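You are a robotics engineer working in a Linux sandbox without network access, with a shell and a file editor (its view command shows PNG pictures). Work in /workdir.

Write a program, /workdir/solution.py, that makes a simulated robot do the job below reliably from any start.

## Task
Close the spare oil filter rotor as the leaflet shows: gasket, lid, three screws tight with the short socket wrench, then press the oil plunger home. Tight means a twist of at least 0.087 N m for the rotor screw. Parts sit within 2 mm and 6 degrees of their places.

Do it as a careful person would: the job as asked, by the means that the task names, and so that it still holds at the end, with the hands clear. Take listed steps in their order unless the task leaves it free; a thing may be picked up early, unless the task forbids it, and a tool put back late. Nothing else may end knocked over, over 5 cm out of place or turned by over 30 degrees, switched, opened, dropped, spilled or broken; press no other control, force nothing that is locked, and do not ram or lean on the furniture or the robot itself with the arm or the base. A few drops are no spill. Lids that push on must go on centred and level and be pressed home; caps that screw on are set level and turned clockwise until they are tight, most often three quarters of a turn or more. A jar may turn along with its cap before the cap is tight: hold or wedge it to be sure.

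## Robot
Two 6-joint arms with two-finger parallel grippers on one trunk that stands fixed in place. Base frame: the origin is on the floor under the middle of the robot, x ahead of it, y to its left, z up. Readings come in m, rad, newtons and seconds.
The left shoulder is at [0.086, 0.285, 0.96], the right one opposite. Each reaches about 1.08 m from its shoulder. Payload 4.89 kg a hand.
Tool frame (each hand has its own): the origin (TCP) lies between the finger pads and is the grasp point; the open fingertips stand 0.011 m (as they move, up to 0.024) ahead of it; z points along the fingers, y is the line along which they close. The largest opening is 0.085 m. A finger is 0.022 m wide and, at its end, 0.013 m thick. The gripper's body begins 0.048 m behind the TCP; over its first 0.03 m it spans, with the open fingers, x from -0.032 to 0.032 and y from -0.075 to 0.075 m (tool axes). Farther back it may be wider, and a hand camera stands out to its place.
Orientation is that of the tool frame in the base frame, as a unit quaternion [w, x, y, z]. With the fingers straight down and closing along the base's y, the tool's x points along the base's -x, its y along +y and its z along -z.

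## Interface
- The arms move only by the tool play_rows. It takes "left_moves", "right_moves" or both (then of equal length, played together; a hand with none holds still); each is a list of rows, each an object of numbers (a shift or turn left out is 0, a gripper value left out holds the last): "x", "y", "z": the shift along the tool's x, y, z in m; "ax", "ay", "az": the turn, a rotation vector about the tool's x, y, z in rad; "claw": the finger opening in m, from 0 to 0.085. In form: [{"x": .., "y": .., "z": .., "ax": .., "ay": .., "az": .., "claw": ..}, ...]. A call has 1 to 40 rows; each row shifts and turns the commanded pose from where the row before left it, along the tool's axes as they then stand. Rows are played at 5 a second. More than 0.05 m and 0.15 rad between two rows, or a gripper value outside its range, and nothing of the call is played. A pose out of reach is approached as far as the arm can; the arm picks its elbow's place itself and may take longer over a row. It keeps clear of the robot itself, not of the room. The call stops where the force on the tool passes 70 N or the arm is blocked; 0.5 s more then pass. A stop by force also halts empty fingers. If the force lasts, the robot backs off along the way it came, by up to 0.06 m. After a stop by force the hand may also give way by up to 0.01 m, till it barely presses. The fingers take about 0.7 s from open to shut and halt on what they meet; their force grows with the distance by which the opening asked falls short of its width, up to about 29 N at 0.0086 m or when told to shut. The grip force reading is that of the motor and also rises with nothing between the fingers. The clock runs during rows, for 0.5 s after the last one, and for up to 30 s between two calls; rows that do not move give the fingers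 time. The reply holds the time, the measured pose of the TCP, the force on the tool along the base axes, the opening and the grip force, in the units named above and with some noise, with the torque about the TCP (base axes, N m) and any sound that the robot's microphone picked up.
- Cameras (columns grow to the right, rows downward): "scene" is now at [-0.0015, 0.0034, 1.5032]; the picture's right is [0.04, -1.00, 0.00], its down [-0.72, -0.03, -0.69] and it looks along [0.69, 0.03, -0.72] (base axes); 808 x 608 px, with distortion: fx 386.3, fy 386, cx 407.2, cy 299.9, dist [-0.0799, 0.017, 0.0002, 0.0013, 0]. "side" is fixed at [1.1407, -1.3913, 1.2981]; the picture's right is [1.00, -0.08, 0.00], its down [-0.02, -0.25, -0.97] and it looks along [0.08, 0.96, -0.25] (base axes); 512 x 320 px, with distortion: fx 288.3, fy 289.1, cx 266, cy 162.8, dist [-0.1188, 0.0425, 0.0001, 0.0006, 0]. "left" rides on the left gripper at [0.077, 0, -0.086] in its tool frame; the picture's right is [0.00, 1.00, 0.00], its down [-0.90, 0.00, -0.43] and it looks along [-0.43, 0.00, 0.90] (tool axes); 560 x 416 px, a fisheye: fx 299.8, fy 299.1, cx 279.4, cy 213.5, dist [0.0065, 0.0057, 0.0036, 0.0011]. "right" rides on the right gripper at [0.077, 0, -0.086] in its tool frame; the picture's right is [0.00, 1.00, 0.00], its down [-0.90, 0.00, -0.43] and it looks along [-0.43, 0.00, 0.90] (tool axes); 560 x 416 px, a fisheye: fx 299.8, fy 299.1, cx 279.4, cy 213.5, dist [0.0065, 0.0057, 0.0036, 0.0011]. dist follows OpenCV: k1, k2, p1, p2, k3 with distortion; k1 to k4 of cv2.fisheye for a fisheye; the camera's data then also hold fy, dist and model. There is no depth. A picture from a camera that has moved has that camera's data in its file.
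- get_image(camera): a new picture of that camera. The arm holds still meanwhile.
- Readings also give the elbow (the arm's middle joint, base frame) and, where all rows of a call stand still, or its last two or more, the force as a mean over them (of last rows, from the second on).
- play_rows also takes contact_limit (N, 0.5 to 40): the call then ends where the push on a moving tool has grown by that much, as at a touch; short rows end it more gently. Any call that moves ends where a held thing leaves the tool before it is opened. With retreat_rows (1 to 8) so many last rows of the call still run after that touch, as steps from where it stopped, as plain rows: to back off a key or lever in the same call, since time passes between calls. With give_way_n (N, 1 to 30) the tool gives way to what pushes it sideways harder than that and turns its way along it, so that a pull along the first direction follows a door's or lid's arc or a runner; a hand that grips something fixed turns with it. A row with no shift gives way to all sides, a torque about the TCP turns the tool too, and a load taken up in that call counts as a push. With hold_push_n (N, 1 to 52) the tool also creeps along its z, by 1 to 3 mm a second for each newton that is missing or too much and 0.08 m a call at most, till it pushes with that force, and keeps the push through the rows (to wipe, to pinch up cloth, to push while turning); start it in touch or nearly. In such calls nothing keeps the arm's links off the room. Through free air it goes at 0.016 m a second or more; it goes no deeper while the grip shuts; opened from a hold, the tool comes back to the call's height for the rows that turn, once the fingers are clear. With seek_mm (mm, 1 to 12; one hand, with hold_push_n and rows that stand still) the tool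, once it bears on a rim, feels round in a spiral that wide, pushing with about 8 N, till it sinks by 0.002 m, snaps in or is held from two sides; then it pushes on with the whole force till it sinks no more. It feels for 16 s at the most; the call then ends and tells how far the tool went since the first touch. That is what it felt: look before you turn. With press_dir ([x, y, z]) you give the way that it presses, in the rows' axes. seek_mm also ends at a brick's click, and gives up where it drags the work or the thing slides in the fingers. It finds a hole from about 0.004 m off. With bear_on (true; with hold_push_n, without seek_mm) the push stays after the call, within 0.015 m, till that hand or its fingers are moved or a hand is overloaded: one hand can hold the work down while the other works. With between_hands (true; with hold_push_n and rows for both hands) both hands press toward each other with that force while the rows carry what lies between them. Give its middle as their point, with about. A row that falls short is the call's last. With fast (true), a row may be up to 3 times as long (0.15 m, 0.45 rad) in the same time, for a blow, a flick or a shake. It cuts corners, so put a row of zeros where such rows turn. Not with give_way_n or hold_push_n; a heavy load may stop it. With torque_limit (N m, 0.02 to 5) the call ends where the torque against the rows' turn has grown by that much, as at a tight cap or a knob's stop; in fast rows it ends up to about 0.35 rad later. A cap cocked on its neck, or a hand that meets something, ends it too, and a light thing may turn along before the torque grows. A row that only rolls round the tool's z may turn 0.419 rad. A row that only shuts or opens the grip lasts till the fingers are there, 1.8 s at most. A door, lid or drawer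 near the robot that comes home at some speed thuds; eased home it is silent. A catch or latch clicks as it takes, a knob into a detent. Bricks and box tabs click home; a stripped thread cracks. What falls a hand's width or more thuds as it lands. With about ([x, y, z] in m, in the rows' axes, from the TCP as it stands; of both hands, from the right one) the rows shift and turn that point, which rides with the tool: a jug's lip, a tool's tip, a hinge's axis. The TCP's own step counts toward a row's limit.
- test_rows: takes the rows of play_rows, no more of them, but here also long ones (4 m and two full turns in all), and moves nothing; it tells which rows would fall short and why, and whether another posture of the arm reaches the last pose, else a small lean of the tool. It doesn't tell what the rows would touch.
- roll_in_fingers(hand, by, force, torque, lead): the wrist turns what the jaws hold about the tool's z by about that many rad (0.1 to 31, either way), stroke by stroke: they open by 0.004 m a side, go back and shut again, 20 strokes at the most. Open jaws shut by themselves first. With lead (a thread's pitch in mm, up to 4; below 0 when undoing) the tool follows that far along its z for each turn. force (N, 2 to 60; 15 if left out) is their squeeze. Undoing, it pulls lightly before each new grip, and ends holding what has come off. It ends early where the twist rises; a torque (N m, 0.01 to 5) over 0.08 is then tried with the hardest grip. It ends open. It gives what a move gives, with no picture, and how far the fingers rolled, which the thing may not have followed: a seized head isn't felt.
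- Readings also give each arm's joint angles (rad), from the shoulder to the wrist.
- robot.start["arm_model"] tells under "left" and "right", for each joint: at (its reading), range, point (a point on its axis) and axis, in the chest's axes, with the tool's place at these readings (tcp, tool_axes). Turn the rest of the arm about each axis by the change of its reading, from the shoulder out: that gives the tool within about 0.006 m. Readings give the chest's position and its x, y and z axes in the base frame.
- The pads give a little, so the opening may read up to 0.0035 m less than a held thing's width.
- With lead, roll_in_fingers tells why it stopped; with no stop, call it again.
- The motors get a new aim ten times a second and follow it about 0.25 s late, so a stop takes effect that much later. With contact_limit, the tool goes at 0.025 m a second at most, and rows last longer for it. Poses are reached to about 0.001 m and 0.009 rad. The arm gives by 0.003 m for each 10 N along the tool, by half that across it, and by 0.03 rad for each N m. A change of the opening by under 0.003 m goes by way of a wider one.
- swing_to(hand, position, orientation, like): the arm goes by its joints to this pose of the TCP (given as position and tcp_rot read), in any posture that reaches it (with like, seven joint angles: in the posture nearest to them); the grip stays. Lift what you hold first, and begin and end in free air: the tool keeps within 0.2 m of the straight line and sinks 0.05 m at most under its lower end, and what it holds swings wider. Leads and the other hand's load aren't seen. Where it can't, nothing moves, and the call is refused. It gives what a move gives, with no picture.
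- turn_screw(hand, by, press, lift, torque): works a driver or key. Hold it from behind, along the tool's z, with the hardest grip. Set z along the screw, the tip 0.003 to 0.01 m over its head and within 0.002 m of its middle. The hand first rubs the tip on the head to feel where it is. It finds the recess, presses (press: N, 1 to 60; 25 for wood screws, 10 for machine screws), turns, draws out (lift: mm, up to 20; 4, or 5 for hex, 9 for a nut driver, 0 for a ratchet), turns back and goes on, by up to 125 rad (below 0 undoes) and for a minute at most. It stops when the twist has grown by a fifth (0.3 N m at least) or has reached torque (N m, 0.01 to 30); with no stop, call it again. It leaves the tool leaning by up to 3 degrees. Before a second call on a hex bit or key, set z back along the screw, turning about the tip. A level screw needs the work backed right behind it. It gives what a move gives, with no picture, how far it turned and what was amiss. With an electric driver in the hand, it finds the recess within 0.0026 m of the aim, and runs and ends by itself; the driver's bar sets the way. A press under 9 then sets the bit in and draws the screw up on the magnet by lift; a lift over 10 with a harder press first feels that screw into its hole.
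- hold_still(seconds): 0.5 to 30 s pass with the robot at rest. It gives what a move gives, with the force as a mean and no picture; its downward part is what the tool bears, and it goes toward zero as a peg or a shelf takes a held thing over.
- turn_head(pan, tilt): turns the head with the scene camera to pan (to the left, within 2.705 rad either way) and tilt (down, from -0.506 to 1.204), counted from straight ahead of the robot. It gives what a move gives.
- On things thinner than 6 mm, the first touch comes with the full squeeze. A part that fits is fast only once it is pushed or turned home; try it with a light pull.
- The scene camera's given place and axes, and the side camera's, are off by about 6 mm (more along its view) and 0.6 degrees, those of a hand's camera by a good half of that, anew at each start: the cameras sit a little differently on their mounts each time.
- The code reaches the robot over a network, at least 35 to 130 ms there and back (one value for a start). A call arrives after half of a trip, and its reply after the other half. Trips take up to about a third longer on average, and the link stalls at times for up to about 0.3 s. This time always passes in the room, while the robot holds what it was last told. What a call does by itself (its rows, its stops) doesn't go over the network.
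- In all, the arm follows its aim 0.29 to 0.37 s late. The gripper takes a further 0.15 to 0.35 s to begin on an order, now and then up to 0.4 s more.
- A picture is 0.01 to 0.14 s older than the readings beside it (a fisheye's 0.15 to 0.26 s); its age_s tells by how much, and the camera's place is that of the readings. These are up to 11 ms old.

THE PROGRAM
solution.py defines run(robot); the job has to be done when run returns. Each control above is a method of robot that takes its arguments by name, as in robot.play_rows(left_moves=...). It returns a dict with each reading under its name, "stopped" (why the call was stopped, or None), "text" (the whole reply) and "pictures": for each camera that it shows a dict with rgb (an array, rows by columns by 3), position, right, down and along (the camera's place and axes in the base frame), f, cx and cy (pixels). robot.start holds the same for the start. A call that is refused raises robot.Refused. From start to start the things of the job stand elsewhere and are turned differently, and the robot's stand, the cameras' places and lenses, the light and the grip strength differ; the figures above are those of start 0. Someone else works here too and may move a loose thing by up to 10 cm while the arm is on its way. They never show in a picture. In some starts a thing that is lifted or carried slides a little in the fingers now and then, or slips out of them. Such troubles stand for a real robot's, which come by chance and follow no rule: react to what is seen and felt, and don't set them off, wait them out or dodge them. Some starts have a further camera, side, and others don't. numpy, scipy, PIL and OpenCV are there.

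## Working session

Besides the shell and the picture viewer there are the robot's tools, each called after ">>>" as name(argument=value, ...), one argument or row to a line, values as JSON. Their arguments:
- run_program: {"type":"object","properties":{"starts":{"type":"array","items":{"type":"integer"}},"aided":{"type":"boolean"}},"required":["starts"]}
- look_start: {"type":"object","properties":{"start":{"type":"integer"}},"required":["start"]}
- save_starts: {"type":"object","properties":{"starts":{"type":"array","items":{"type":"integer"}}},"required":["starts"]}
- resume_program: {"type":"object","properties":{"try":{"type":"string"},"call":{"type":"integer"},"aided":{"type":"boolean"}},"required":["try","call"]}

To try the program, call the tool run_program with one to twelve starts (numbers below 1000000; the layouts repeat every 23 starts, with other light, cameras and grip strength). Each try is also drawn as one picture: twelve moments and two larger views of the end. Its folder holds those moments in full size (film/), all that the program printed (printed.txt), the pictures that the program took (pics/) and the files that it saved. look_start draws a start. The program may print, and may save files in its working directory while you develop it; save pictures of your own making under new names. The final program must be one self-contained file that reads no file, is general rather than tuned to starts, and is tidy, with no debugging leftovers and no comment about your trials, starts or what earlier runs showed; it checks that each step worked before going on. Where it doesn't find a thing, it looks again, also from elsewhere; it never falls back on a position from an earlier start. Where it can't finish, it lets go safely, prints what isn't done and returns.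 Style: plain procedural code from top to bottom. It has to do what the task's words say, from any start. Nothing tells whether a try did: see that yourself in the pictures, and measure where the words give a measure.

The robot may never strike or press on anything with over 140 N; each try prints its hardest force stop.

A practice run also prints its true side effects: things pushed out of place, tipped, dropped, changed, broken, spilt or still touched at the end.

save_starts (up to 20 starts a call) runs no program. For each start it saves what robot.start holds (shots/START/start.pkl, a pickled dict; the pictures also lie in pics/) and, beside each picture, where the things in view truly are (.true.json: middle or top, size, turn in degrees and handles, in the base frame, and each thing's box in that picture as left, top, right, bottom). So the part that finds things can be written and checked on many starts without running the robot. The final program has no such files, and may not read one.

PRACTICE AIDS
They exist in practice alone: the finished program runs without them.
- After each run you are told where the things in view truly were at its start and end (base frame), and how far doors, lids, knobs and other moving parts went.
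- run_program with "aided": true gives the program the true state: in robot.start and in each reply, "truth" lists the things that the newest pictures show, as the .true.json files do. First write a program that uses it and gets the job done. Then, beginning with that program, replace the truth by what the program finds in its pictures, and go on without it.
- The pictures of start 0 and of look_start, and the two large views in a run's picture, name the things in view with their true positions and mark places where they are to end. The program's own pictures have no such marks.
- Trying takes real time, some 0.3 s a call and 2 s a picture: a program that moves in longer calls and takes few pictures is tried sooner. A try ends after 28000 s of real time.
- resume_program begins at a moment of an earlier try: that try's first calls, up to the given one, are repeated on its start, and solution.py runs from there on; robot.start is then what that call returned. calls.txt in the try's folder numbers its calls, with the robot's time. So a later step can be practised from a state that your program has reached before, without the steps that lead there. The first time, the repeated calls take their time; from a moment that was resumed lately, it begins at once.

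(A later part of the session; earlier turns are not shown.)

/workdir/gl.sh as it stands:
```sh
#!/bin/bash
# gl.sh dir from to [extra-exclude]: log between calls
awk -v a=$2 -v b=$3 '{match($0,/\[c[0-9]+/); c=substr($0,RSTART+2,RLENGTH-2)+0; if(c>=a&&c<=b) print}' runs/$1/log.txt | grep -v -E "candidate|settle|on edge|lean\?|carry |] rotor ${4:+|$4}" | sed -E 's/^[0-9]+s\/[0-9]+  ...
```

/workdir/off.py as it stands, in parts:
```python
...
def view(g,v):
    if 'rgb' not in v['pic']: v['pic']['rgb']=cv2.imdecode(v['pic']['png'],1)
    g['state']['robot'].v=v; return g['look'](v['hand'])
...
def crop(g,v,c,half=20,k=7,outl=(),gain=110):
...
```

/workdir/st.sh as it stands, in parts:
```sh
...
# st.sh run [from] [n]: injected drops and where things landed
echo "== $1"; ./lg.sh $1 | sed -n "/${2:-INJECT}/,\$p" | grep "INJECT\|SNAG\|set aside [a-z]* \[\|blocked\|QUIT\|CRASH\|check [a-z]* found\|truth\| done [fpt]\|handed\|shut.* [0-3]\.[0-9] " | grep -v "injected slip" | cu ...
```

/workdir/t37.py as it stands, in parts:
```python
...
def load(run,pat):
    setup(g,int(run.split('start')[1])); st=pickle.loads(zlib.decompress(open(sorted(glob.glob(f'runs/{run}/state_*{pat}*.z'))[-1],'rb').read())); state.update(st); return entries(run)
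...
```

```bash
cd /workdir; grep -h MODE runs/037_*/log.txt | cut -c14-170; for s in 43 44 46 48 50 52 53 54 94 95; do echo "== $s"; ./gl.sh 037_start$s 49 2000 | grep -E "INJECT|SNAG|QUIT|CRASH|shut gasket|check gasket found|set aside [a-z]+ \[|] truth" | sed 's/opening.*//' | cut -c1-110 | head -24; done
```

```text
MODE {'handle': False, 'steep': False, 'band': True, 'flat': True} {'gasket': 1, 'lid': 1, 'screw': 2, 'plunger': 0, 'wrench': 0}
MODE {'handle': True, 'steep': False, 'band': False, 'flat': False} {'gasket': 2, 'lid': 1, 'screw': 1, 'plunger': 0, 'wrench': 1}
MODE {'handle': False, 'steep': False, 'band': False, 'flat': False} {'gasket': 2, 'lid': 1, 'screw': 1, 'plunger': 1, 'wrench': 0}
MODE {'handle': False, 'steep': False, 'band': True, 'flat': False} {'gasket': 2, 'lid': 1, 'screw': 1, 'plunger': 0, 'wrench': 0}
MODE {'handle': False, 'steep': False, 'band': False, 'flat': False} {'gasket': 2, 'lid': 1, 'screw': 1, 'plunger': 0, 'wrench': 0}
MODE {'handle': False, 'steep': False, 'band': False, 'flat': False} {'gasket': 2, 'lid': 1, 'screw': 2, 'plunger': 0, 'wrench': 0}
MODE {'handle': False, 'steep': False, 'band': False, 'flat': False} {'gasket': 2, 'lid': 1, 'screw': 1, 'plunger': 0, 'wrench': 0}
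MODE {'handle': True, 'steep': False, 'band': True, 'flat': False} {'gasket': 2, 'lid': 1, 'screw': 1, 'plunger': 0, 'wrench': 0}
MODE {'handle': False, 'steep': False, 'band': False, 'flat': False} {'gasket': 2, 'lid': 1, 'screw': 2, 'plunger': 0, 'wrench': 0}
MODE {'handle': False, 'steep': False, 'band': True, 'flat': False} {'gasket': 2, 'lid': 1, 'screw': 1, 'plunger': 1, 'wrench': 0}
MODE {'handle': False, 'steep': False, 'band': False, 'flat': False} {'gasket': 2, 'lid': 1, 'screw': 2, 'plunger': 1, 'wrench': 0}
MODE {'handle': True, 'steep': False, 'band': True, 'flat': False} {'gasket': 2, 'lid': 1, 'screw': 1, 'plunger': 0, 'wrench': 0}
== 43
[c57 p22] shut gasket 74.1 [0.03,-0.64,0.3]
[c57 p22] INJECT flat
[c63 p22] set aside gasket [0.766,0.14,0.74]
[c72 p25] check gasket found [0.28,0.42,0.25] tilt 0 yaw -91.0 -0.5 [0.766,0.14,0.741]
[c80 p26] shut gasket 14.4 [-0.25,-0.38,-2.24]
[c91 p29] check gasket found [0.83,0.91,0.25] tilt 0 yaw -90.0 0.0 [0.766,0.14,0.741]
[c98 p30] shut gasket 70.0 [-0.25,-0.07,-2.8]
[c109 p33] check gasket found [0.4,0.58,0.25] tilt 0 yaw -90.0 0.0 [0.766,0.139,0.741]
[c117 p34] shut gasket 70.0 [-0.5,0.28,-2.5]
[c128 p37] check gasket found [0.79,0.39,0.25] tilt 0 yaw -90.0 0.0 [0.766,0.138,0.741]
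[c139 p38] shut gasket 69.5 [-0.56,-1.3,-2.4]
[c191 p58] check gasket found [0.62,0.31,0.25] tilt 0 yaw -90.0 0.0 [0.766,0.138,0.741]
[c199 p59] shut gasket 70.0 [-0.12,0.32,-2.5]
[c251 p79] check gasket found [0.26,0.99,0.25] tilt 0 yaw -90.0 0.0 [0.765,0.139,0.741]
[c261 p80] shut gasket 69.8 [0.64,-0.64,-2.6]
[c313 p100] check gasket found [-0.17,0.35,0.25] tilt 0 yaw -91.0 -0.5 [0.764,0.138,0.741]
[c322 p101] shut gasket 70.5 [-0.27,0.96,-2.3]
[c374 p121] check gasket found [-0.06,0.46,0.25] tilt 0 yaw -91.0 -0.7 [0.764,0.137,0.741]
[c374 p121] SNAG fit_gasket the gasket could not be picked up
[c389 p122] shut gasket 69.8 [-0.67,-0.63,-2.0]
[c441 p142] check gasket found [0.82,0.83,0.25] tilt 0 yaw -91.0 -0.5 [0.765,0.138,0.741]
[c448 p143] shut gasket 69.8 [-0.92,0.96,-2.4]
[c500 p163] check gasket found [0.53,0.46,0.25] tilt 0 yaw -90.0 -0.5 [0.766,0.138,0.741]
[c507 p164] shut gasket 70.2 [-0.77,-0.76,-2.5]
== 44
[c59 p22] shut gasket 74.1 [-0.35,0.05,-0.6]
[c62 p22] INJECT gasket at [0.675,0.1806,0.8408] row 0 of 2 
[c62 p22] SNAG fit_gasket injected slip
[c77 p25] check gasket found [0.12,-1.14,0.25] tilt 0 yaw -65.0 24.6 [0.682,0.179,0.753]
[c87 p26] shut gasket 74.0 [-0.54,0.44,0.2]
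[c88 p26] SNAG fit_gasket stopped in row 3 (left hand): the held thing left the tool
[c103 p29] check gasket found [0.07,-1.68,0.25] tilt 0 yaw -83.0 7.5 [0.682,0.18,0.753]
[c112 p30] shut gasket 72.8 [0.5,0.2,-0.4]
[c140 p33] INJECT lid at [0.7671,0.1026,0.8522] row 0 of 6 
[c140 p33] SNAG fit_lid injected slip
[c177 p40] SNAG fit_lid the lid's holes are not in line
[c196 p41] SNAG fit_lid the lid has left the fingers
[c252 p49] INJECT screw at [0.7658,0.0219,0.8628] row 0 of 3 
[c252 p49] SNAG fit_screws injected slip
[c280 p53] set aside screw [0.7746,0.158,0.7424]
[c301 p57] SNAG fit_screws stopped in row 1 (left hand): the held thing left the tool
[c443 p85] INJECT handle True
== 46
[c57 p22] shut gasket 74.2 [-0.15,-0.52,-0.7]
[c87 p26] INJECT lid at [0.8298,0.2549,0.8521] row 0 of 2 
[c87 p26] SNAG fit_lid injected slip
[c140 p34] INJECT screw at [0.7614,0.071,0.8631] row 3 of 4 
[c140 p34] SNAG fit_screws injected slip
[c366 p80] truth [(array([ 0.805, -0.054,  0.748]), 90, -69.0)]
[c366 p80] QUIT lost plunger
== 48
[c57 p22] shut gasket 74.1 [-0.33,-0.14,-0.4]
[c84 p26] INJECT lid at [0.8053,0.2843,0.8544] row 0 of 2 
[c84 p26] SNAG fit_lid injected slip
[c180 p45] SNAG fit_screws stopped in row 7 (left hand): the held thing left the tool
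[c206 p49] INJECT screw at [0.7637,0.0689,0.8645] row 2 of 3 
[c206 p49] SNAG fit_screws injected slip
[c315 p65] set aside screw [0.7743,0.207,0.7469]
[c369 p73] SNAG fit_screws stopped in row 3 (right hand): the held thing left the tool
[c397 p77] set aside screw [0.7256,-0.2403,0.7424]
== 50
[c58 p22] shut gasket 74.0 [0.15,0.2,0.2]
[c62 p22] INJECT gasket at [0.7258,0.0943,0.843] row 7 of 12 
[c62 p22] SNAG fit_gasket injected slip
[c77 p25] check gasket found [-1.41,0.45,-1.75] tilt 12 yaw 1.0 91.3 [0.694,0.132,0.748]
[c87 p26] shut gasket 72.9 [0.36,0.59,0.19]
[c90 p26] INJECT gasket at [0.7049,0.1385,0.8413] row 1 of 2 
[c90 p26] SNAG fit_gasket injected slip
[c105 p29] check gasket found [-0.91,-0.07,-1.75] tilt 12 yaw -17.0 71.7 [0.689,0.139,0.748]
[c113 p30] shut gasket 72.7 [0.03,0.11,-0.29]
[c140 p33] INJECT lid at [0.7754,0.1364,0.8517] row 1 of 7 
[c140 p33] SNAG fit_lid injected slip
[c229 p46] INJECT screw at [0.7214,0.0938,0.8634] row 2 of 4 
[c229 p46] SNAG fit_screws injected slip
[c272 p52] SNAG fit_screws the screw was not passed on
[c281 p52] set aside screw [0.7766,0.205,0.7424]
[c319 p58] INJECT screw at [0.7163,-0.0625,0.9699] row 3 of 15 
[c319 p58] SNAG fit_screws injected slip
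[c410 p86] truth [(array([0.721, 0.094, 0.8  ]), 0, -44.0), (array([ 0.691, -0.105,  0.744]), 71, -171.0), (ar
[c410 p86] QUIT lost screw
== 52
[c56 p22] shut gasket 73.9 [-0.43,0.42,-0.4]
[c59 p22] INJECT gasket at [0.6757,0.1769,0.8415] row 1 of 2 
[c59 p22] SNAG fit_gasket injected slip
[c74 p25] check gasket found [0.5,-1.19,0.25] tilt 0 yaw -67.0 22.9 [0.684,0.176,0.753]
[c81 p26] shut gasket 73.8 [0.05,-0.13,-0.3]
[c111 p29] INJECT lid at [0.7955,0.1847,0.8534] row 0 of 2 
[c111 p29] SNAG fit_lid injected slip
[c163 p37] INJECT screw at [0.7632,0.0202,0.8587] row 1 of 4 
[c163 p37] SNAG fit_screws injected slip
[c268 p64] truth [(array([ 0.721, -0.004,  0.8  ]), 0, 61.0), (array([0.694, 0.063, 0.76 ]), 0, 26.0), (array(
[c268 p64] QUIT lost screw
== 53
[c56 p22] shut gasket 74.1 [-0.4,-0.04,-0.2]
[c60 p22] INJECT gasket at [0.7109,-0.017,0.8398] row 9 of 12 
[c60 p22] SNAG fit_gasket injected slip
[c84 p28] check gasket found [-0.47,1.19,3.25] tilt 14 yaw -63.0 27.2 [0.692,0.035,0.75]
[c91 p29] shut gasket 73.6 [0.05,-0.09,-0.47]
[c95 p29] INJECT gasket at [0.7329,-0.0755,0.8393] row 5 of 6 
[c95 p29] SNAG fit_gasket injected slip
[c110 p32] check gasket found [-0.51,0.46,1.25] tilt 1 yaw -92.0 117.5 [0.736,-0.077,0.794]
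[c131 p35] INJECT lid at [0.7354,-0.0814,0.8516] row 7 of 8 
[c131 p35] SNAG fit_lid injected slip
[c162 p40] set aside lid [0.742,-0.396,0.74]
[c230 p51] INJECT screw at [0.7208,-0.0561,0.8635] row 2 of 4 
[c230 p51] SNAG fit_screws injected slip
[c276 p57] INJECT screw at [0.7563,-0.0505,0.9994] row 9 of 11 
[c276 p57] SNAG fit_screws injected slip
[c378 p82] set aside screw [0.782,0.056,0.7557]
== 54
[c56 p22] shut gasket 73.8 [-0.59,0.58,-0.09]
[c77 p25] INJECT lid at [0.7942,0.146,0.8516] row 0 of 2 
[c77 p25] SNAG fit_lid injected slip
[c127 p37] SNAG fit_lid stopped in row 7 (left hand): the held thing left the tool
[c236 p52] INJECT screw at [0.7213,-0.0548,0.8494] row 0 of 1 
[c236 p52] SNAG fit_screws injected slip
[c297 p63] INJECT plunger at [0.7381,-0.0353,0.8679] row 11 of 15 
[c297 p63] SNAG fit_plunger injected slip
[c353 p83] truth [(array([ 0.766, -0.115,  0.748]), 90, 38.0)]
[c353 p83] QUIT lost plunger
== 94
[c57 p22] shut gasket 74.3 [0.1,-0.1,-0.2]
[c61 p22] INJECT gasket at [0.6957,0.1761,0.8398] row 1 of 12 
[c61 p22] SNAG fit_gasket injected slip
[c76 p25] check gasket found [-1.99,0.7,0.25] tilt 0 yaw -50.0 39.6 [0.681,0.198,0.753]
[c83 p26] shut gasket 73.6 [0.1,-0.34,-0.1]
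[c105 p29] INJECT lid at [0.806,0.2859,0.8528] row 0 of 2 
[c105 p29] SNAG fit_lid injected slip
[c175 p39] INJECT screw at [0.8429,0.0195,0.865] row 0 of 2 
[c175 p39] SNAG fit_screws injected slip
[c245 p52] INJECT screw at [0.7663,-0.0713,0.9533] row 0 of 16 
[c245 p52] SNAG fit_screws injected slip
[c284 p56] SNAG fit_screws stopped in row 3 (left hand): the held thing left the tool
[c325 p64] set aside screw [0.7766,0.206,0.7424]
[c456 p97] set aside screw [0.7268,-0.2459,0.7424]
== 95
[c57 p22] shut gasket 74.1 [0.41,-0.18,-0.2]
[c61 p22] INJECT gasket at [0.7221,0.0091,0.8376] row 6 of 12 
[c61 p22] SNAG fit_gasket injected slip
[c76 p25] check gasket found [-0.83,0.71,0.35] tilt 11 yaw 28.0 -1.2 [0.697,0.043,0.748]
[c83 p26] shut gasket 18.7 [-0.15,0.05,-0.74]
[c87 p26] INJECT gasket at [0.7064,-0.0275,0.8405] row 0 of 2 
[c87 p26] SNAG fit_gasket injected slip
[c111 p32] check gasket found [-0.58,0.56,1.35] tilt 12 yaw 7.0 97.2 [0.699,0.034,0.749]
[c126 p36] check gasket found [-0.41,0.53,0.45] tilt 12 yaw 7.0 97.8 [0.699,0.034,0.749]
[c137 p37] shut gasket 73.7 [0.88,-0.11,0.46]
[c166 p41] INJECT lid at [0.7998,0.1167,0.8522] row 3 of 4 
[c166 p41] SNAG fit_lid injected slip
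[c217 p49] INJECT screw at [0.7525,-0.0531,0.8641] row 4 of 10 
[c217 p49] SNAG fit_screws injected slip
[c283 p59] set aside screw [0.7303,-0.3376,0.7424]
[c324 p65] SNAG fit_screws stopped in row 1 (left hand): the held thing left the tool
[c519 p118] INJECT handle True
[c528 p120] SNAG tighten_screws the wrench has slid too far in the fingers
[c533 p120] SNAG tighten_screws stopped in row 7 (right hand): the held thing left the tool
[c557 p126] SNAG tighten_screws the wrench is out of reach
[c571 p129] SNAG tighten_screws the wrench is out of reach
[c585 p132] SNAG tighten_screws the wrench is out of reach
[c599 p135] SNAG tighten_screws the wrench is out of reach
[c613 p138] SNAG tighten_screws the wrench is out of reach
```

```bash
cd /workdir; grep -E "candidate plunger|plunger" runs/037_start46/log.txt | tail -75 | grep -E -v "False$" | cut -c1-150 | head; grep "candidate plunger" runs/037_start46/log.txt | awk '{print $2,$3,$6,$7,$8,$9}' | grep -E "0\.(79|80|81)[0-9]*,-0.0[456]" | head;  grep "candidate plunger" runs/037_start54/log.txt | awk '{print $2,$3,$6,$7,$8,$9}' | grep -E "0\.(75|76|77)[0-9]*,-0.1[012]" | head; ./gl.sh 037_start44 440 500 "plan" | head -40
```

```text
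710s/1405 [c366 p80] QUIT lost plunger
[c316 p60] [0.7952,-0.0577,0.7473] 0.0 0.3104 True
[c325 p63] [0.7942,-0.056,0.7473] 0.0 0.2793 False
[c366 p80] [0.8147,-0.0489,0.7473] 0.0 0.1581 False
[c49 p21] [0.776,-0.1139,0.74] 1.0 0.662 True
[c312 p66] [0.7614,-0.1105,0.74] 1.0 0.2545 False
[c344 p80] [0.7667,-0.1127,0.74] 1.0 0.2171 False
[c353 p83] [0.766,-0.1224,0.7422] 0.866 0.2196 False
[c443 p85] shut wrench 9.2 [0.16,1.24,-1.17]
[c443 p85] INJECT handle True
[c450 p87] inspect wrench [18.89,-0.03,0.94] 0.2865 0.16
[c450 p87] check wrench inspected [46.76,26.01,-49.58] tilt 28 yaw -89.0 0.1 [0.755,-0.043,0.869]
[c452 p87] done tighten_screws
[c461 p90] mouth [-0.54,-0.06,36.0] 1.0835
[c469 p90] seek wrench [0.89,3.98,-21.72] 
[c472 p91] hub [5.13,-2.84,0.0] 0.2297
[c472 p91] done put_wrench_back
[c476 p92] still_there plunger [0.42,0.51] 0.89
[c476 p92] check plunger before [0.14,-1.55,0.0] tilt 0 yaw -126.0 0.0 [0.817,-0.09,0.751]
[c481 p92] shut plunger 14.7 [0.33,-0.14,-0.28]
[c487 p92] stop row 3 (right hand): it sank and bears again, or is held from two sides
[c487 p92] sound ['heard: snap']
[c487 p92] seek plunger [0.44,-0.8,-0.82] 3 (right hand): it sank and bears again, or is held from two side
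[c487 p92] plunger down [0.44,-0.8,-0.82]
[c493 p93] plunger pressed -0.8 [-3.6,-2.0,18.5]
[c495 p94] snapshot plunger set
[c495 p94] check plunger set [-0.01,-0.28,-0.0] tilt 0 yaw 129.0 -105.1 [0.735,0.021,0.813]
[c495 p94] done fit_plunger
[c498 p94] done clear_away
[c498 p94] end
```

```bash
cd /workdir; grep -h "inspect wrench" runs/03[3-7]*/log.txt | awk '{print $NF}' | sort -n | tr '\n' ' '; echo; grep -h "] hub" runs/03[3-7]*/log.txt | awk '{printf "%.2f ", $NF}'; echo;  grep -h "seek wrench" runs/03[3-7]*/log.txt | awk '{printf "%s ", $6}'; echo; ./gl.sh 037_start46 140 330 "plan|stop|in hole" | grep -v -E "seek|still_there screw|before" | head -30; cat > t42.py <<'E'
from t37 import *
ims=[]
for run,idx,c in (('037_start46',(57,58,59,60,61,62),(0.805,-0.054,0.748)),('037_start54',(63,64,65,80,81,82),(0.766,-0.115,0.748)),('037_start50',(61,62,63,83,84,85),(0.691,-0.105,0.744)),('037_start52',(37,38,39,41,42,43),(0.694,0.063,0.76))):
    E=load(run,'fit_screws')
    ims.append(np.hstack([crop(g,view(g,E[i]),c,28,5) for i in idx]))
cv2.imwrite('v/lost.png',np.vstack(ims)[...,::-1])
E
python3 t42.py
```

```text
0.1 0.13 0.14 0.16 0.18 0.18 0.25 0.28 0.28 0.3 0.3 0.3 0.31 0.32 0.32 0.32 0.34 0.34 0.34 0.34 0.35 0.36 0.36 0.37 0.37 0.4 0.44 0.46 
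0.55 0.35 0.52 0.41 0.34 0.41 0.38 0.41 0.37 0.38 0.36 0.48 0.37 0.38 0.23 0.33 0.42 0.39 0.39 0.39 
[-0.38,-0.11,-0.88] [-1.42,0.74,26.43] [-0.35,0.23,-1.65] [0.35,0.39,-1.32] [2.12,-1.02,-1.46] [1.25,0.55,-1.25] [-0.68,1.46,-2.09] [2.08,-1.84,26.42] [0.92,-2.21,-1.89] [0.28,1.62,-0.33] [0.93,0.06,-1.53] [-0.34,1.1,26.14] [-0.81,0.3,-1.86] [-0.37,1.06,25.79] [0.84,0.8,-2.12] [-0.44,1.57,26.94] [-1.14,1.03,-1.1] [0.13,0.31,-2.68] [0.21,0.5,-1.43] [0.89,3.98,-21.72] [0.51,-1.82,27.18] [0.1,-1.03,-1.02] [-1.37,1.99,27.36] [-0.15,1.35,-0.75] [1.24,1.7,-0.23] [0.62,0.51,-0.32] [-1.86,2.21,27.41] [-1.17,2.53,-0.99] 
[c140 p34] INJECT screw at [0.7614,0.071,0.8631] row 3 of 4 opening 0.0
[c140 p34] SNAG fit_screws injected slip
[c155 p37] check screw noted [0.88,-0.74,0.08] tilt 95 yaw 166.0 0.0 [0.769,0.157,0.745]
[c162 p38] shut screw 9.0 [-0.56,0.6,0.3]
[c166 p38] shut screw 8.1 [0.62,-0.26,0.2]
[c176 p39] check screw set [0.07,-0.89,0.15] tilt 0 yaw -15.0 -15.0 [0.763,0.07,0.8]
[c176 p39] screw done
[c185 p40] shut screw 4.4 [0.45,0.19,0.1]
[c192 p42] inspect screw [0.01,-0.0,-5.34] 25.4679 0.41
[c192 p42] check screw inspected [0.2,-0.67,-0.73] tilt 93 yaw -96.0 90.2 [0.728,-0.025,0.92]
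[c200 p42] shut screw 7.8 [0.0,-0.25,-0.19]
[c202 p42] handed over 0.0078
[c208 p44] inspect screw [16.67,0.07,12.25] 14.0946 0.33
[c208 p44] check screw inspected [13.25,-9.16,8.94] tilt 45 yaw -180.0 -89.7 [0.727,-0.026,0.919]
[c227 p46] inspect screw [-25.6,-0.03,12.38] -29.2495 0.32
[c227 p46] check screw inspected [-8.38,-18.36,18.47] tilt 45 yaw 179.0 -89.9 [0.741,-0.035,0.931]
[c238 p47] check screw set [0.05,-1.17,0.15] tilt 0 yaw -172.0 -90.0 [0.721,0.094,0.8]
[c238 p47] screw done
[c247 p48] shut screw 9.0 [0.09,-0.27,0.48]
[c254 p48] shut screw 8.0 [0.22,1.14,-0.37]
[c263 p49] check screw set [0.09,-0.67,0.15] tilt 0 yaw 56.0 30.0 [0.721,0.046,0.8]
[c263 p49] screw done
[c263 p49] done fit_screws
[c267 p50] still_there wrench [0.66,1.01] 0.4
[c274 p50] shut wrench 8.7 [-0.24,-0.28,-0.6]
[c281 p52] inspect wrench [0.6122,0.0088,1.1199] -0.0859 0.37
[c281 p52] check wrench inspected [0.08,-0.67,0.92] tilt 45 yaw -87.0 0.2 [0.728,-0.025,0.919]
[c283 p52] done tighten_screws
[c292 p55] mouth [-0.43,0.32,36.0] 1.0186
[c302 p56] hub [0.77,0.13,0.0] 0.333
```

View /workdir/v/lost.png

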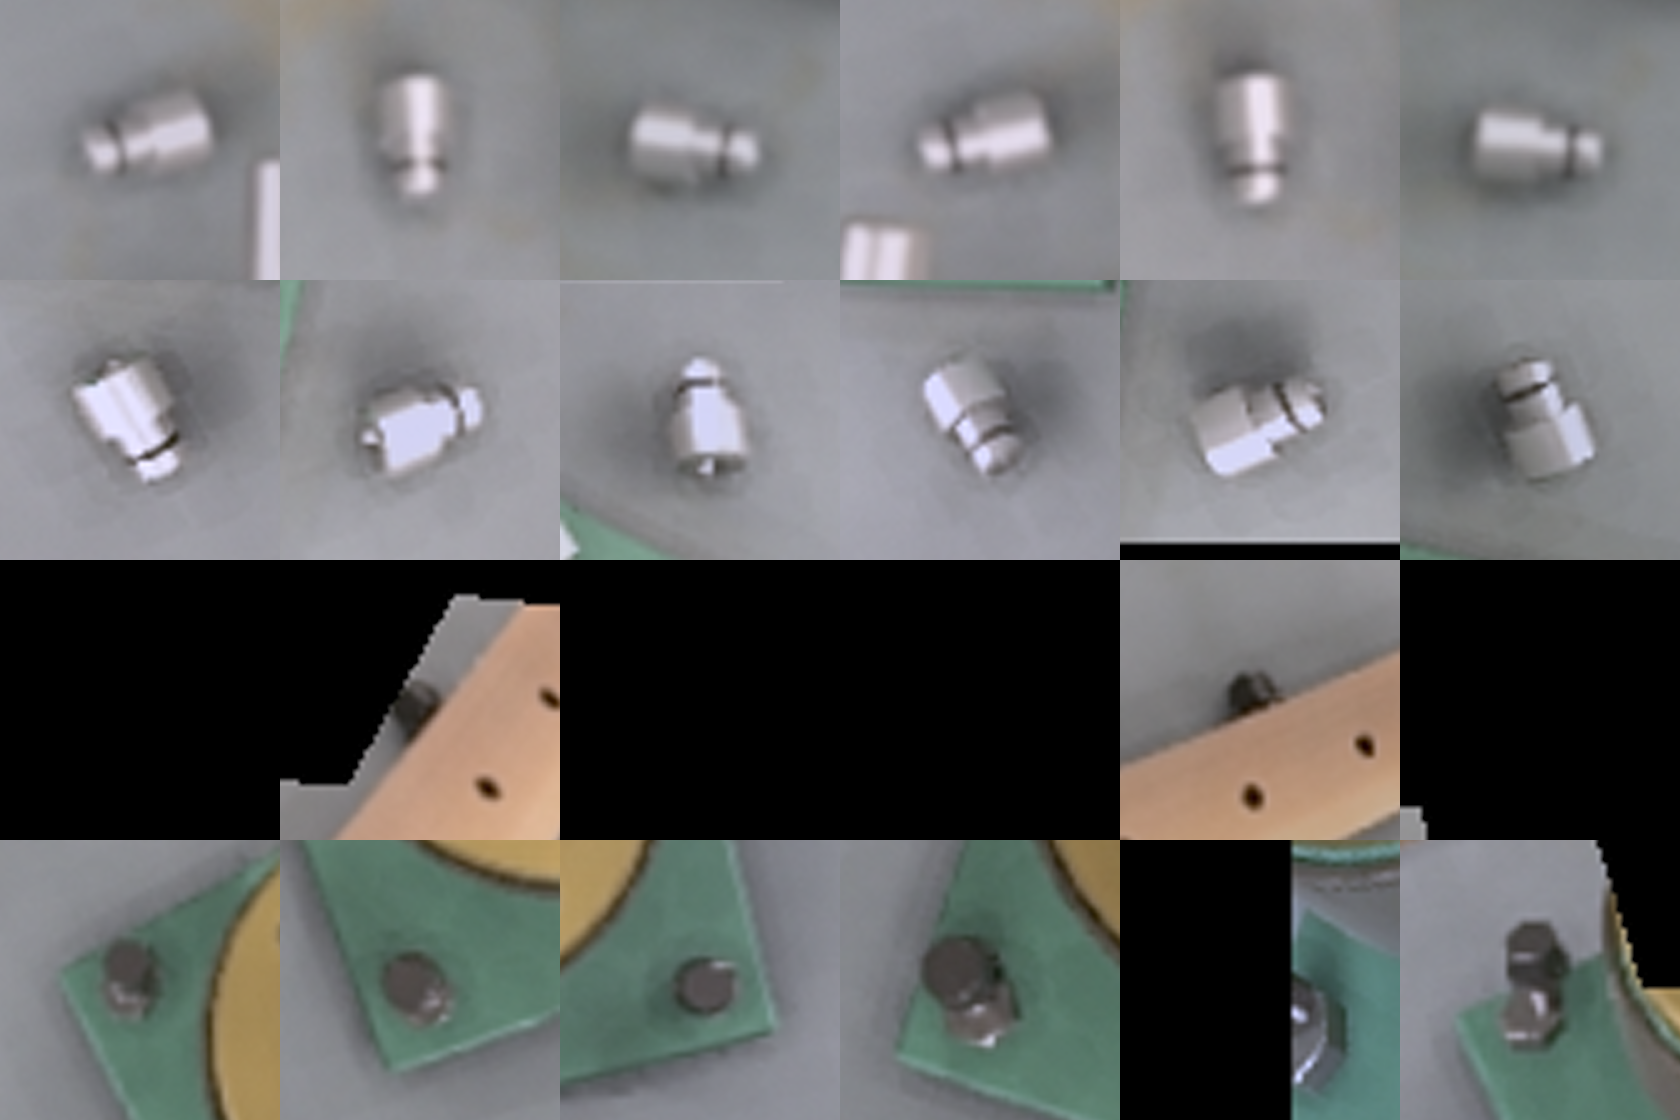

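```bash
cd /workdir; ls; wc -l src/*.py; cat build.sh
```

```text
__pycache__
build.sh
cal0.npy
cam.py
dset.py
ev.sh
gl.sh
kin.py
lg.sh
lib0.py
mkres.py
off.py
pics
runs
sc.sh
sh.py
shots
solution.py
src
st.sh
start0
t1.py
t10.py
t11.py
t12.py
t13.py
t14.py
t15.py
t15p.py
t16.py
t17.py
t18.py
t19.py
t2.py
t20.py
t21.py
t22.py
t23.py
t24.py
t25.py
t26.py
t27.py
t28.py
t29.py
t3.py
t30.py
t31.py
t32.py
t33.py
t34.py
t35.py
t35b.py
t36.py
t37.py
t38.py
t39.py
t4.py
t40.py
t41.py
t42.py
t5.py
t6.py
t7.py
t8.py
t9.py
t_cal.py
t_list.py
t_mos.py
t_prof.py
t_q.py
t_show.py
t_tri.py
v
   237 src/a_core.py
    93 src/b_cam.py
   180 src/c_match.py
   446 src/d_find.py
   230 src/e_plan.py
   462 src/f_steps.py
   118 src/g_wrench.py
    66 src/h_run.py
    42 src/x_collect.py
    22 src/x_common.py
    64 src/x_debug.py
    45 src/x_drop.py
    18 src/x_e1.py
    30 src/x_e2.py
    46 src/x_e3.py
     3 src/x_e4.py
    57 src/x_e6.py
    23 src/x_hand.py
    21 src/x_q.py
    36 src/x_res.py
     2 src/x_state.py
  2241 total
#!/bin/bash
# build.sh dev|final [extra files]
cd /workdir; F="src/a_core.py src/b_cam.py src/c_match.py src/d_find.py src/e_plan.py src/f_steps.py src/g_wrench.py src/h_run.py"
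if [ "$1" = final ]; then cat $F | grep -v '#D$' > solution.py; else shift; cat $F src/x_debug.py "$@" > solution.py; fi
python3 -m py_compile solution.py && wc -l solution.py
```

```bash
cd /workdir; cat src/a_core.py src/b_cam.py
```

```text
"""Closes the spare oil filter rotor: gasket, lid, three screws, plunger.

All lengths are in m and all places in the base frame unless a name says otherwise.
"""
import itertools

import cv2
import numpy as np
from scipy import fft, ndimage, signal
from scipy.optimize import least_squares
from scipy.spatial.transform import Rotation

HANDS = ("left", "right")
SIDE = {"left": 1.0, "right": -1.0}
OTHER = {"left": "right", "right": "left"}
UP = np.array([0.0, 0.0, 1.0])
DOWN = np.diag([-1.0, 1.0, -1.0])  # the tool's axes with the fingers straight down
CLEAR = 0.935  # the height of the TCP at which a hand and its load pass over all on the bench

state = {}  # the link to the robot, its newest readings and what has been found


class Snag(Exception):
    """A step did not work."""


# ---------------------------------------------------------------- geometry

def turn(vector):
    return Rotation.from_rotvec(vector).as_matrix()


def unit(vector):
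    return vector / np.linalg.norm(vector, axis=-1, keepdims=True)


def heading(angle):
    return np.stack([np.cos(angle), np.sin(angle), np.zeros_like(angle)], -1)


def bearing(vector):
    return np.arctan2(vector[..., 1], vector[..., 0])


def wrap(angle, period=2 * np.pi):
    return (angle + period / 2) % period - period / 2


def gap(a, b):
    """Distance as seen from above."""
    return np.linalg.norm((np.asarray(a) - b)[..., :2], axis=-1)


def at_height(point, z):
    return np.array([point[0], point[1], z])


def swing(a, b):
    """Rotation vector of the shortest turn from direction a to direction b."""
    axis = np.cross(a, b)
    sine = np.linalg.norm(axis)
    return axis * np.arctan2(sine, a @ b) / max(sine, 1e-12)


def rotation_vector(matrix):
    return Rotation.from_matrix(matrix).as_rotvec()


def attitude(yaw, pitch=0.0, roll=0.0):
    """Tool axes: turned by yaw, the fingers pitched away from the camera's side."""
    return turn(UP * yaw) @ turn([roll, -pitch, 0.0]) @ DOWN


def tilted(hand, yaw, angle=np.pi / 4):
    """Tool axes with the fingers swung from straight down toward the other hand."""
    return turn([-SIDE[hand] * angle, 0.0, 0.0]) @ attitude(yaw)


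# ---------------------------------------------------------------- arms

def order(control, **arguments):
    reply = getattr(state["robot"], control)(**arguments)
    state["now"].update(reply)
    return reply


def pose(hand):
    w, x, y, z = state["now"][hand + "_tcp_rot"]
    return np.array(state["now"][hand + "_position"]), Rotation.from_quat([x, y, z, w]).as_matrix()


def opening(hand):
    return state["now"][hand + "_gripper_width"]


def nearest_hand(place):
    return min(HANDS, key=lambda hand: gap(place, state["arms"][hand]["point"][0]))


def arm_heading(hand, position):
    """The direction in which the arm points when its tool is at this place."""
    outward = position - state["arms"][hand]["point"][0]
    return bearing(outward) + SIDE[hand] * np.arcsin(0.134 / np.hypot(*outward[:2]))


def reachable(hand, position, axes):
    """Whether the arm takes this pose with some bend left in its elbow and wrist."""
    model = state["arms"][hand]
    home, limits = np.array(model["at"]), np.array(model["range"])
    pivots, spindles = np.array(model["point"]), np.array(model["axis"])
    goal = position - state["now"]["chest position"]
    angles = home.copy()
    angles[6] = SIDE[hand] * (split(hand, position, axes)[0] - arm_heading(hand, position))
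    for _ in range(25):
        steps = turn(spindles * (angles - home)[:, None])
        frame, shift, lines = np.eye(3), np.zeros(3), []
        for step, pivot, spindle in zip(steps, pivots, spindles):
            lines.append((frame @ spindle, frame @ pivot + shift))
            shift, frame = shift + frame @ (pivot - step @ pivot), frame @ step
        tcp = frame @ model["tcp"] + shift
        miss = np.r_[goal - tcp, rotation_vector(axes @ model["tool_axes"] @ frame.T)]
        if np.abs(miss).max() < 3e-4:
            inside = np.allclose(angles, np.clip(angles, *limits.T))
            return inside and angles[3] > 0.22 and abs(angles[6]) < 2.75
        direction, through = np.array(lines).transpose(1, 0, 2)
        jacobian = np.c_[np.cross(direction, tcp - through), direction].T
        change = np.linalg.lstsq(jacobian, miss, rcond=1e-4)[0]
        angles += change * min(1.0, 0.5 / np.abs(change).max())
    return False


def drawn_in(hand, position, axes):
    """The pose, shifted toward the arm's base if it is just out of reach."""
    inward = unit(at_height(state["arms"][hand]["point"][0] - position, 0.0))
    for distance in np.arange(0.0, 0.15, 0.005):
        if reachable(hand, position + distance * inward, axes):
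            return position + distance * inward, axes
    return position, axes


def split(hand, position, axes):
    """Tool axes as a yaw, within half a turn of the arm's own heading, and a lean."""
    lean, pan = swing(-UP, axes[:, 2]), arm_heading(hand, position)
    return pan + wrap(bearing(-turn(-lean) @ axes[:, 0]) - pan), lean


def poses_between(hand, start, goal, count):
    (yaw0, lean0), (yaw1, lean1) = split(hand, *start), split(hand, *goal)
    return [(start[0] + s * (goal[0] - start[0]),
             turn(lean0 + s * (lean1 - lean0)) @ attitude(yaw0 + s * (yaw1 - yaw0)))
            for s in np.linspace(0, 1, count + 1)]


def row_count(hand, start, goal):
    (yaw0, lean0), (yaw1, lean1) = split(hand, *start), split(hand, *goal)
    angle = abs(yaw1 - yaw0) + np.linalg.norm(lean1 - lean0)
    return int(max(np.linalg.norm(goal[0] - start[0]) / 0.045, angle / 0.14)) + 1


def rows_through(poses):
    rows = []
    for (p0, r0), (p1, r1) in zip(poses, poses[1:]):
        values = np.r_[r0.T @ (p1 - p0), rotation_vector(r0.T @ r1)]
        rows.append(dict(zip(("x", "y", "z", "ax", "ay", "az"), map(float, values))))
    return rows


def play(hand, rows, **limits):
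    """Plays rows; returns whether a limit that was asked for ended them."""
    stopped = order("play_rows", **{hand + "_moves": rows}, **limits)["stopped"]
    if stopped and (not limits or "left the tool" in stopped):
        raise Snag(stopped)
    return bool(stopped)


def move_both(goals, claw=None):
    count = max(row_count(hand, pose(hand), goal) for hand, goal in goals.items())
    moves = {}
    for hand, goal in goals.items():
        moves[hand + "_moves"] = rows_through(poses_between(hand, pose(hand), goal, count)) + [{}]
        if claw is not None and hand not in state["held"]:
            moves[hand + "_moves"][0]["claw"] = claw
    for first in range(0, count + 1, 40):
        reply = order("play_rows", **{key: rows[first:first + 40] for key, rows in moves.items()})
        if reply["stopped"]:
            raise Snag(reply["stopped"])


def move(hand, position, axes, claw=None):
    move_both({hand: (position, axes)}, claw)


def settle(hand, position, axes, lever=np.zeros(3), tolerance=0.0005):
    """Moves to a pose and corrects it till the tool's point at the lever is in its place."""
    move(hand, position, axes)
    for trim in range(4):
        here, frame = pose(hand)
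        miss = position + axes @ lever - here - frame @ lever
        if np.all(np.abs(miss @ axes) < np.add(tolerance, 0.0001 * trim)):
            break
        play(hand, rows_through([(here, frame), (here + 0.7 * miss, frame)]))
    note("settle", trim, miss * 1e3, rotation_vector(axes @ frame.T) * 1e3, quiet=True)  #D


def feel(hand, way, step, force):
    """Moves by this vector in short steps; returns whether a touch ended the move."""
    here, frame = pose(hand)
    count = int(np.clip(np.linalg.norm(way) / step, 1, 38))
    path = [(here + share * way, frame) for share in np.linspace(0, 1, count + 1)]
    return play(hand, rows_through(path) + [{}], contact_limit=force)


def withdraw(hand, height=CLEAR):
    """Backs the hand out along its fingers, up to this height."""
    move(hand, *raised(hand, *pose(hand), height))


def back_off(hand, distance=0.035):
    position, axes = pose(hand)
    move(hand, position - distance * axes[:, 2], axes)


def raised(hand, position, axes, height):
    return drawn_in(hand, position - axes[:, 2] * max(height - position[2], 0.0) / max(-axes[2, 2], 0.5), axes)


def parked(hand):
    return np.array([0.62, 0.42 * SIDE[hand], 1.0]), DOWN


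def travel(hand, position, axes, claw=None, height=CLEAR):
    """Goes up, across at this height and down along the fingers, with the other hand out of the way."""
    for each, level in ((OTHER[hand], CLEAR), (hand, height)):
        if pose(each)[0][2] < raised(each, *pose(each), level)[0][2] - 0.005:
            withdraw(each, level)
    move_both({hand: raised(hand, position, axes, height), OTHER[hand]: parked(OTHER[hand])}, claw)
    move(hand, position, axes)


# ---------------------------------------------------------------- cameras

TABLE = 0.74


def fingertips(width):
    """How far the fingertips stand ahead of the TCP at this opening."""
    return np.interp(width, [0.019, 0.04, 0.06, 0.074, 0.085], [0.024, 0.0224, 0.0192, 0.0154, 0.011])


def hand_boxes(width):
    """One side of the hand as boxes (low corner, high corner) in tool axes, from the fingertip back."""
    tip, half = fingertips(width), width / 2
    return np.array([((-0.011, half, tip - 0.038), (0.011, half + 0.013, tip)),
                     ((-0.014, half, tip - 0.05), (0.014, half + 0.022, tip - 0.032)),
                     ((-0.014, half, tip - 0.065), (0.014, half + 0.036, tip - 0.043)),
                     ((-0.02, 0.0, -0.09), (0.02, 0.072, tip - 0.068)),
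                     ((-0.038, 0.0, -0.16), (0.038, 0.038, -0.048)),
                     ((0.0, 0.0, -0.13), (0.105, 0.03, -0.07)),
                     ((-0.068, 0.0, -0.13), (0.0, 0.025, -0.082))])


def lattice(*ranges):
    return np.stack(np.meshgrid(*ranges, indexing="ij"), -1)


def camera(view):
    """Place and axes of a view's camera, with the measured error of its mount taken out."""
    mount = state["mount"][view["hand"]]
    return view["position"] + view["frame"] @ mount[:3], view["frame"] @ turn(mount[3:])


def project(view, points):
    eye, frame = camera(view)
    ray = (points - eye) @ frame
    off_axis = np.maximum(np.hypot(ray[..., 0], ray[..., 1]), 1e-9)
    angle = np.arctan2(off_axis, ray[..., 2])
    bent = angle * np.polyval(np.r_[view["dist"][::-1], 1.0], angle ** 2)
    return ray[..., :2] * (bent / off_axis)[..., None] * [view["f"], view["fy"]] + [view["cx"], view["cy"]]


def pixels(view, places):
    """Colours at these pixel places; NaN where the picture shows nothing of use."""
    table = places.reshape(-1, places.shape[-2], 2).astype(np.float32)
    colours = cv2.remap(view["colour"], table, None, cv2.INTER_LINEAR, borderValue=(np.nan,) * 3)
    return colours.reshape(*places.shape[:-1], 3)


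def colours(view, points):
    return pixels(view, project(view, points))


def blank_out(view, hand):
    """Hides the part of a view that this hand's fingers cover."""
    position, axes = pose(hand)
    margin = 0.001 if state["mount"][hand].any() else 0.004
    for box in hand_boxes(opening(hand))[:4]:
        corners = lattice(*(box + [[-margin], [margin]]).T).reshape(-1, 3)
        for side in (1, -1):
            outline = np.clip(project(view, position + (corners * [1, side, 1]) @ axes.T), -999, 999)
            cv2.fillConvexPoly(view["colour"], cv2.convexHull(outline.astype(np.int32)), (np.nan,) * 3)


def look(hand):
    """A picture from this hand: its own fingers are blanked and the bench's colour is 1, 1, 1."""
    view = dict(order("get_image", camera=hand)["pictures"][hand], hand=hand)
    left, _, right = np.linalg.svd(np.stack([view["right"], view["down"], view["along"]], 1))
    view.update(frame=left @ right, colour=view["rgb"].astype(np.float32) + 4.0)
    blank_out(view, hand)
    bench = lattice(np.arange(0.63, 0.86, 0.005), np.arange(-0.45, 0.42, 0.005), [TABLE])[:, :, 0]
    view["colour"] /= np.nanmedian(colours(view, bench), (0, 1))
    return view


def silhouette(view, backdrop):
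    """A view in which all that differs from an earlier one from the same place is bright."""
    change = np.log(view["colour"] / backdrop["colour"])
    change = np.linalg.norm(change - np.nanmedian(change, (0, 1)), axis=-1, keepdims=True)
    return dict(view, colour=np.exp(np.tanh((change / 0.3) ** 2)).repeat(3, -1))


def tints(colour):
    """Lightness, redness and blueness as logarithms; all three are 0 for the bench."""
    red, green, blue = np.moveaxis(np.log(colour), -1, 0)
    return green, red - green, blue - green


def without_wood(view):
    """A view with the wooden and brass things blanked, whose shaded sides look like dark parts."""
    _, red, blue = tints(cv2.blur(view["colour"], (3, 3)))
    return dict(view, colour=np.where((red - blue > 0.35)[..., None], np.float32(np.nan), view["colour"]))
```

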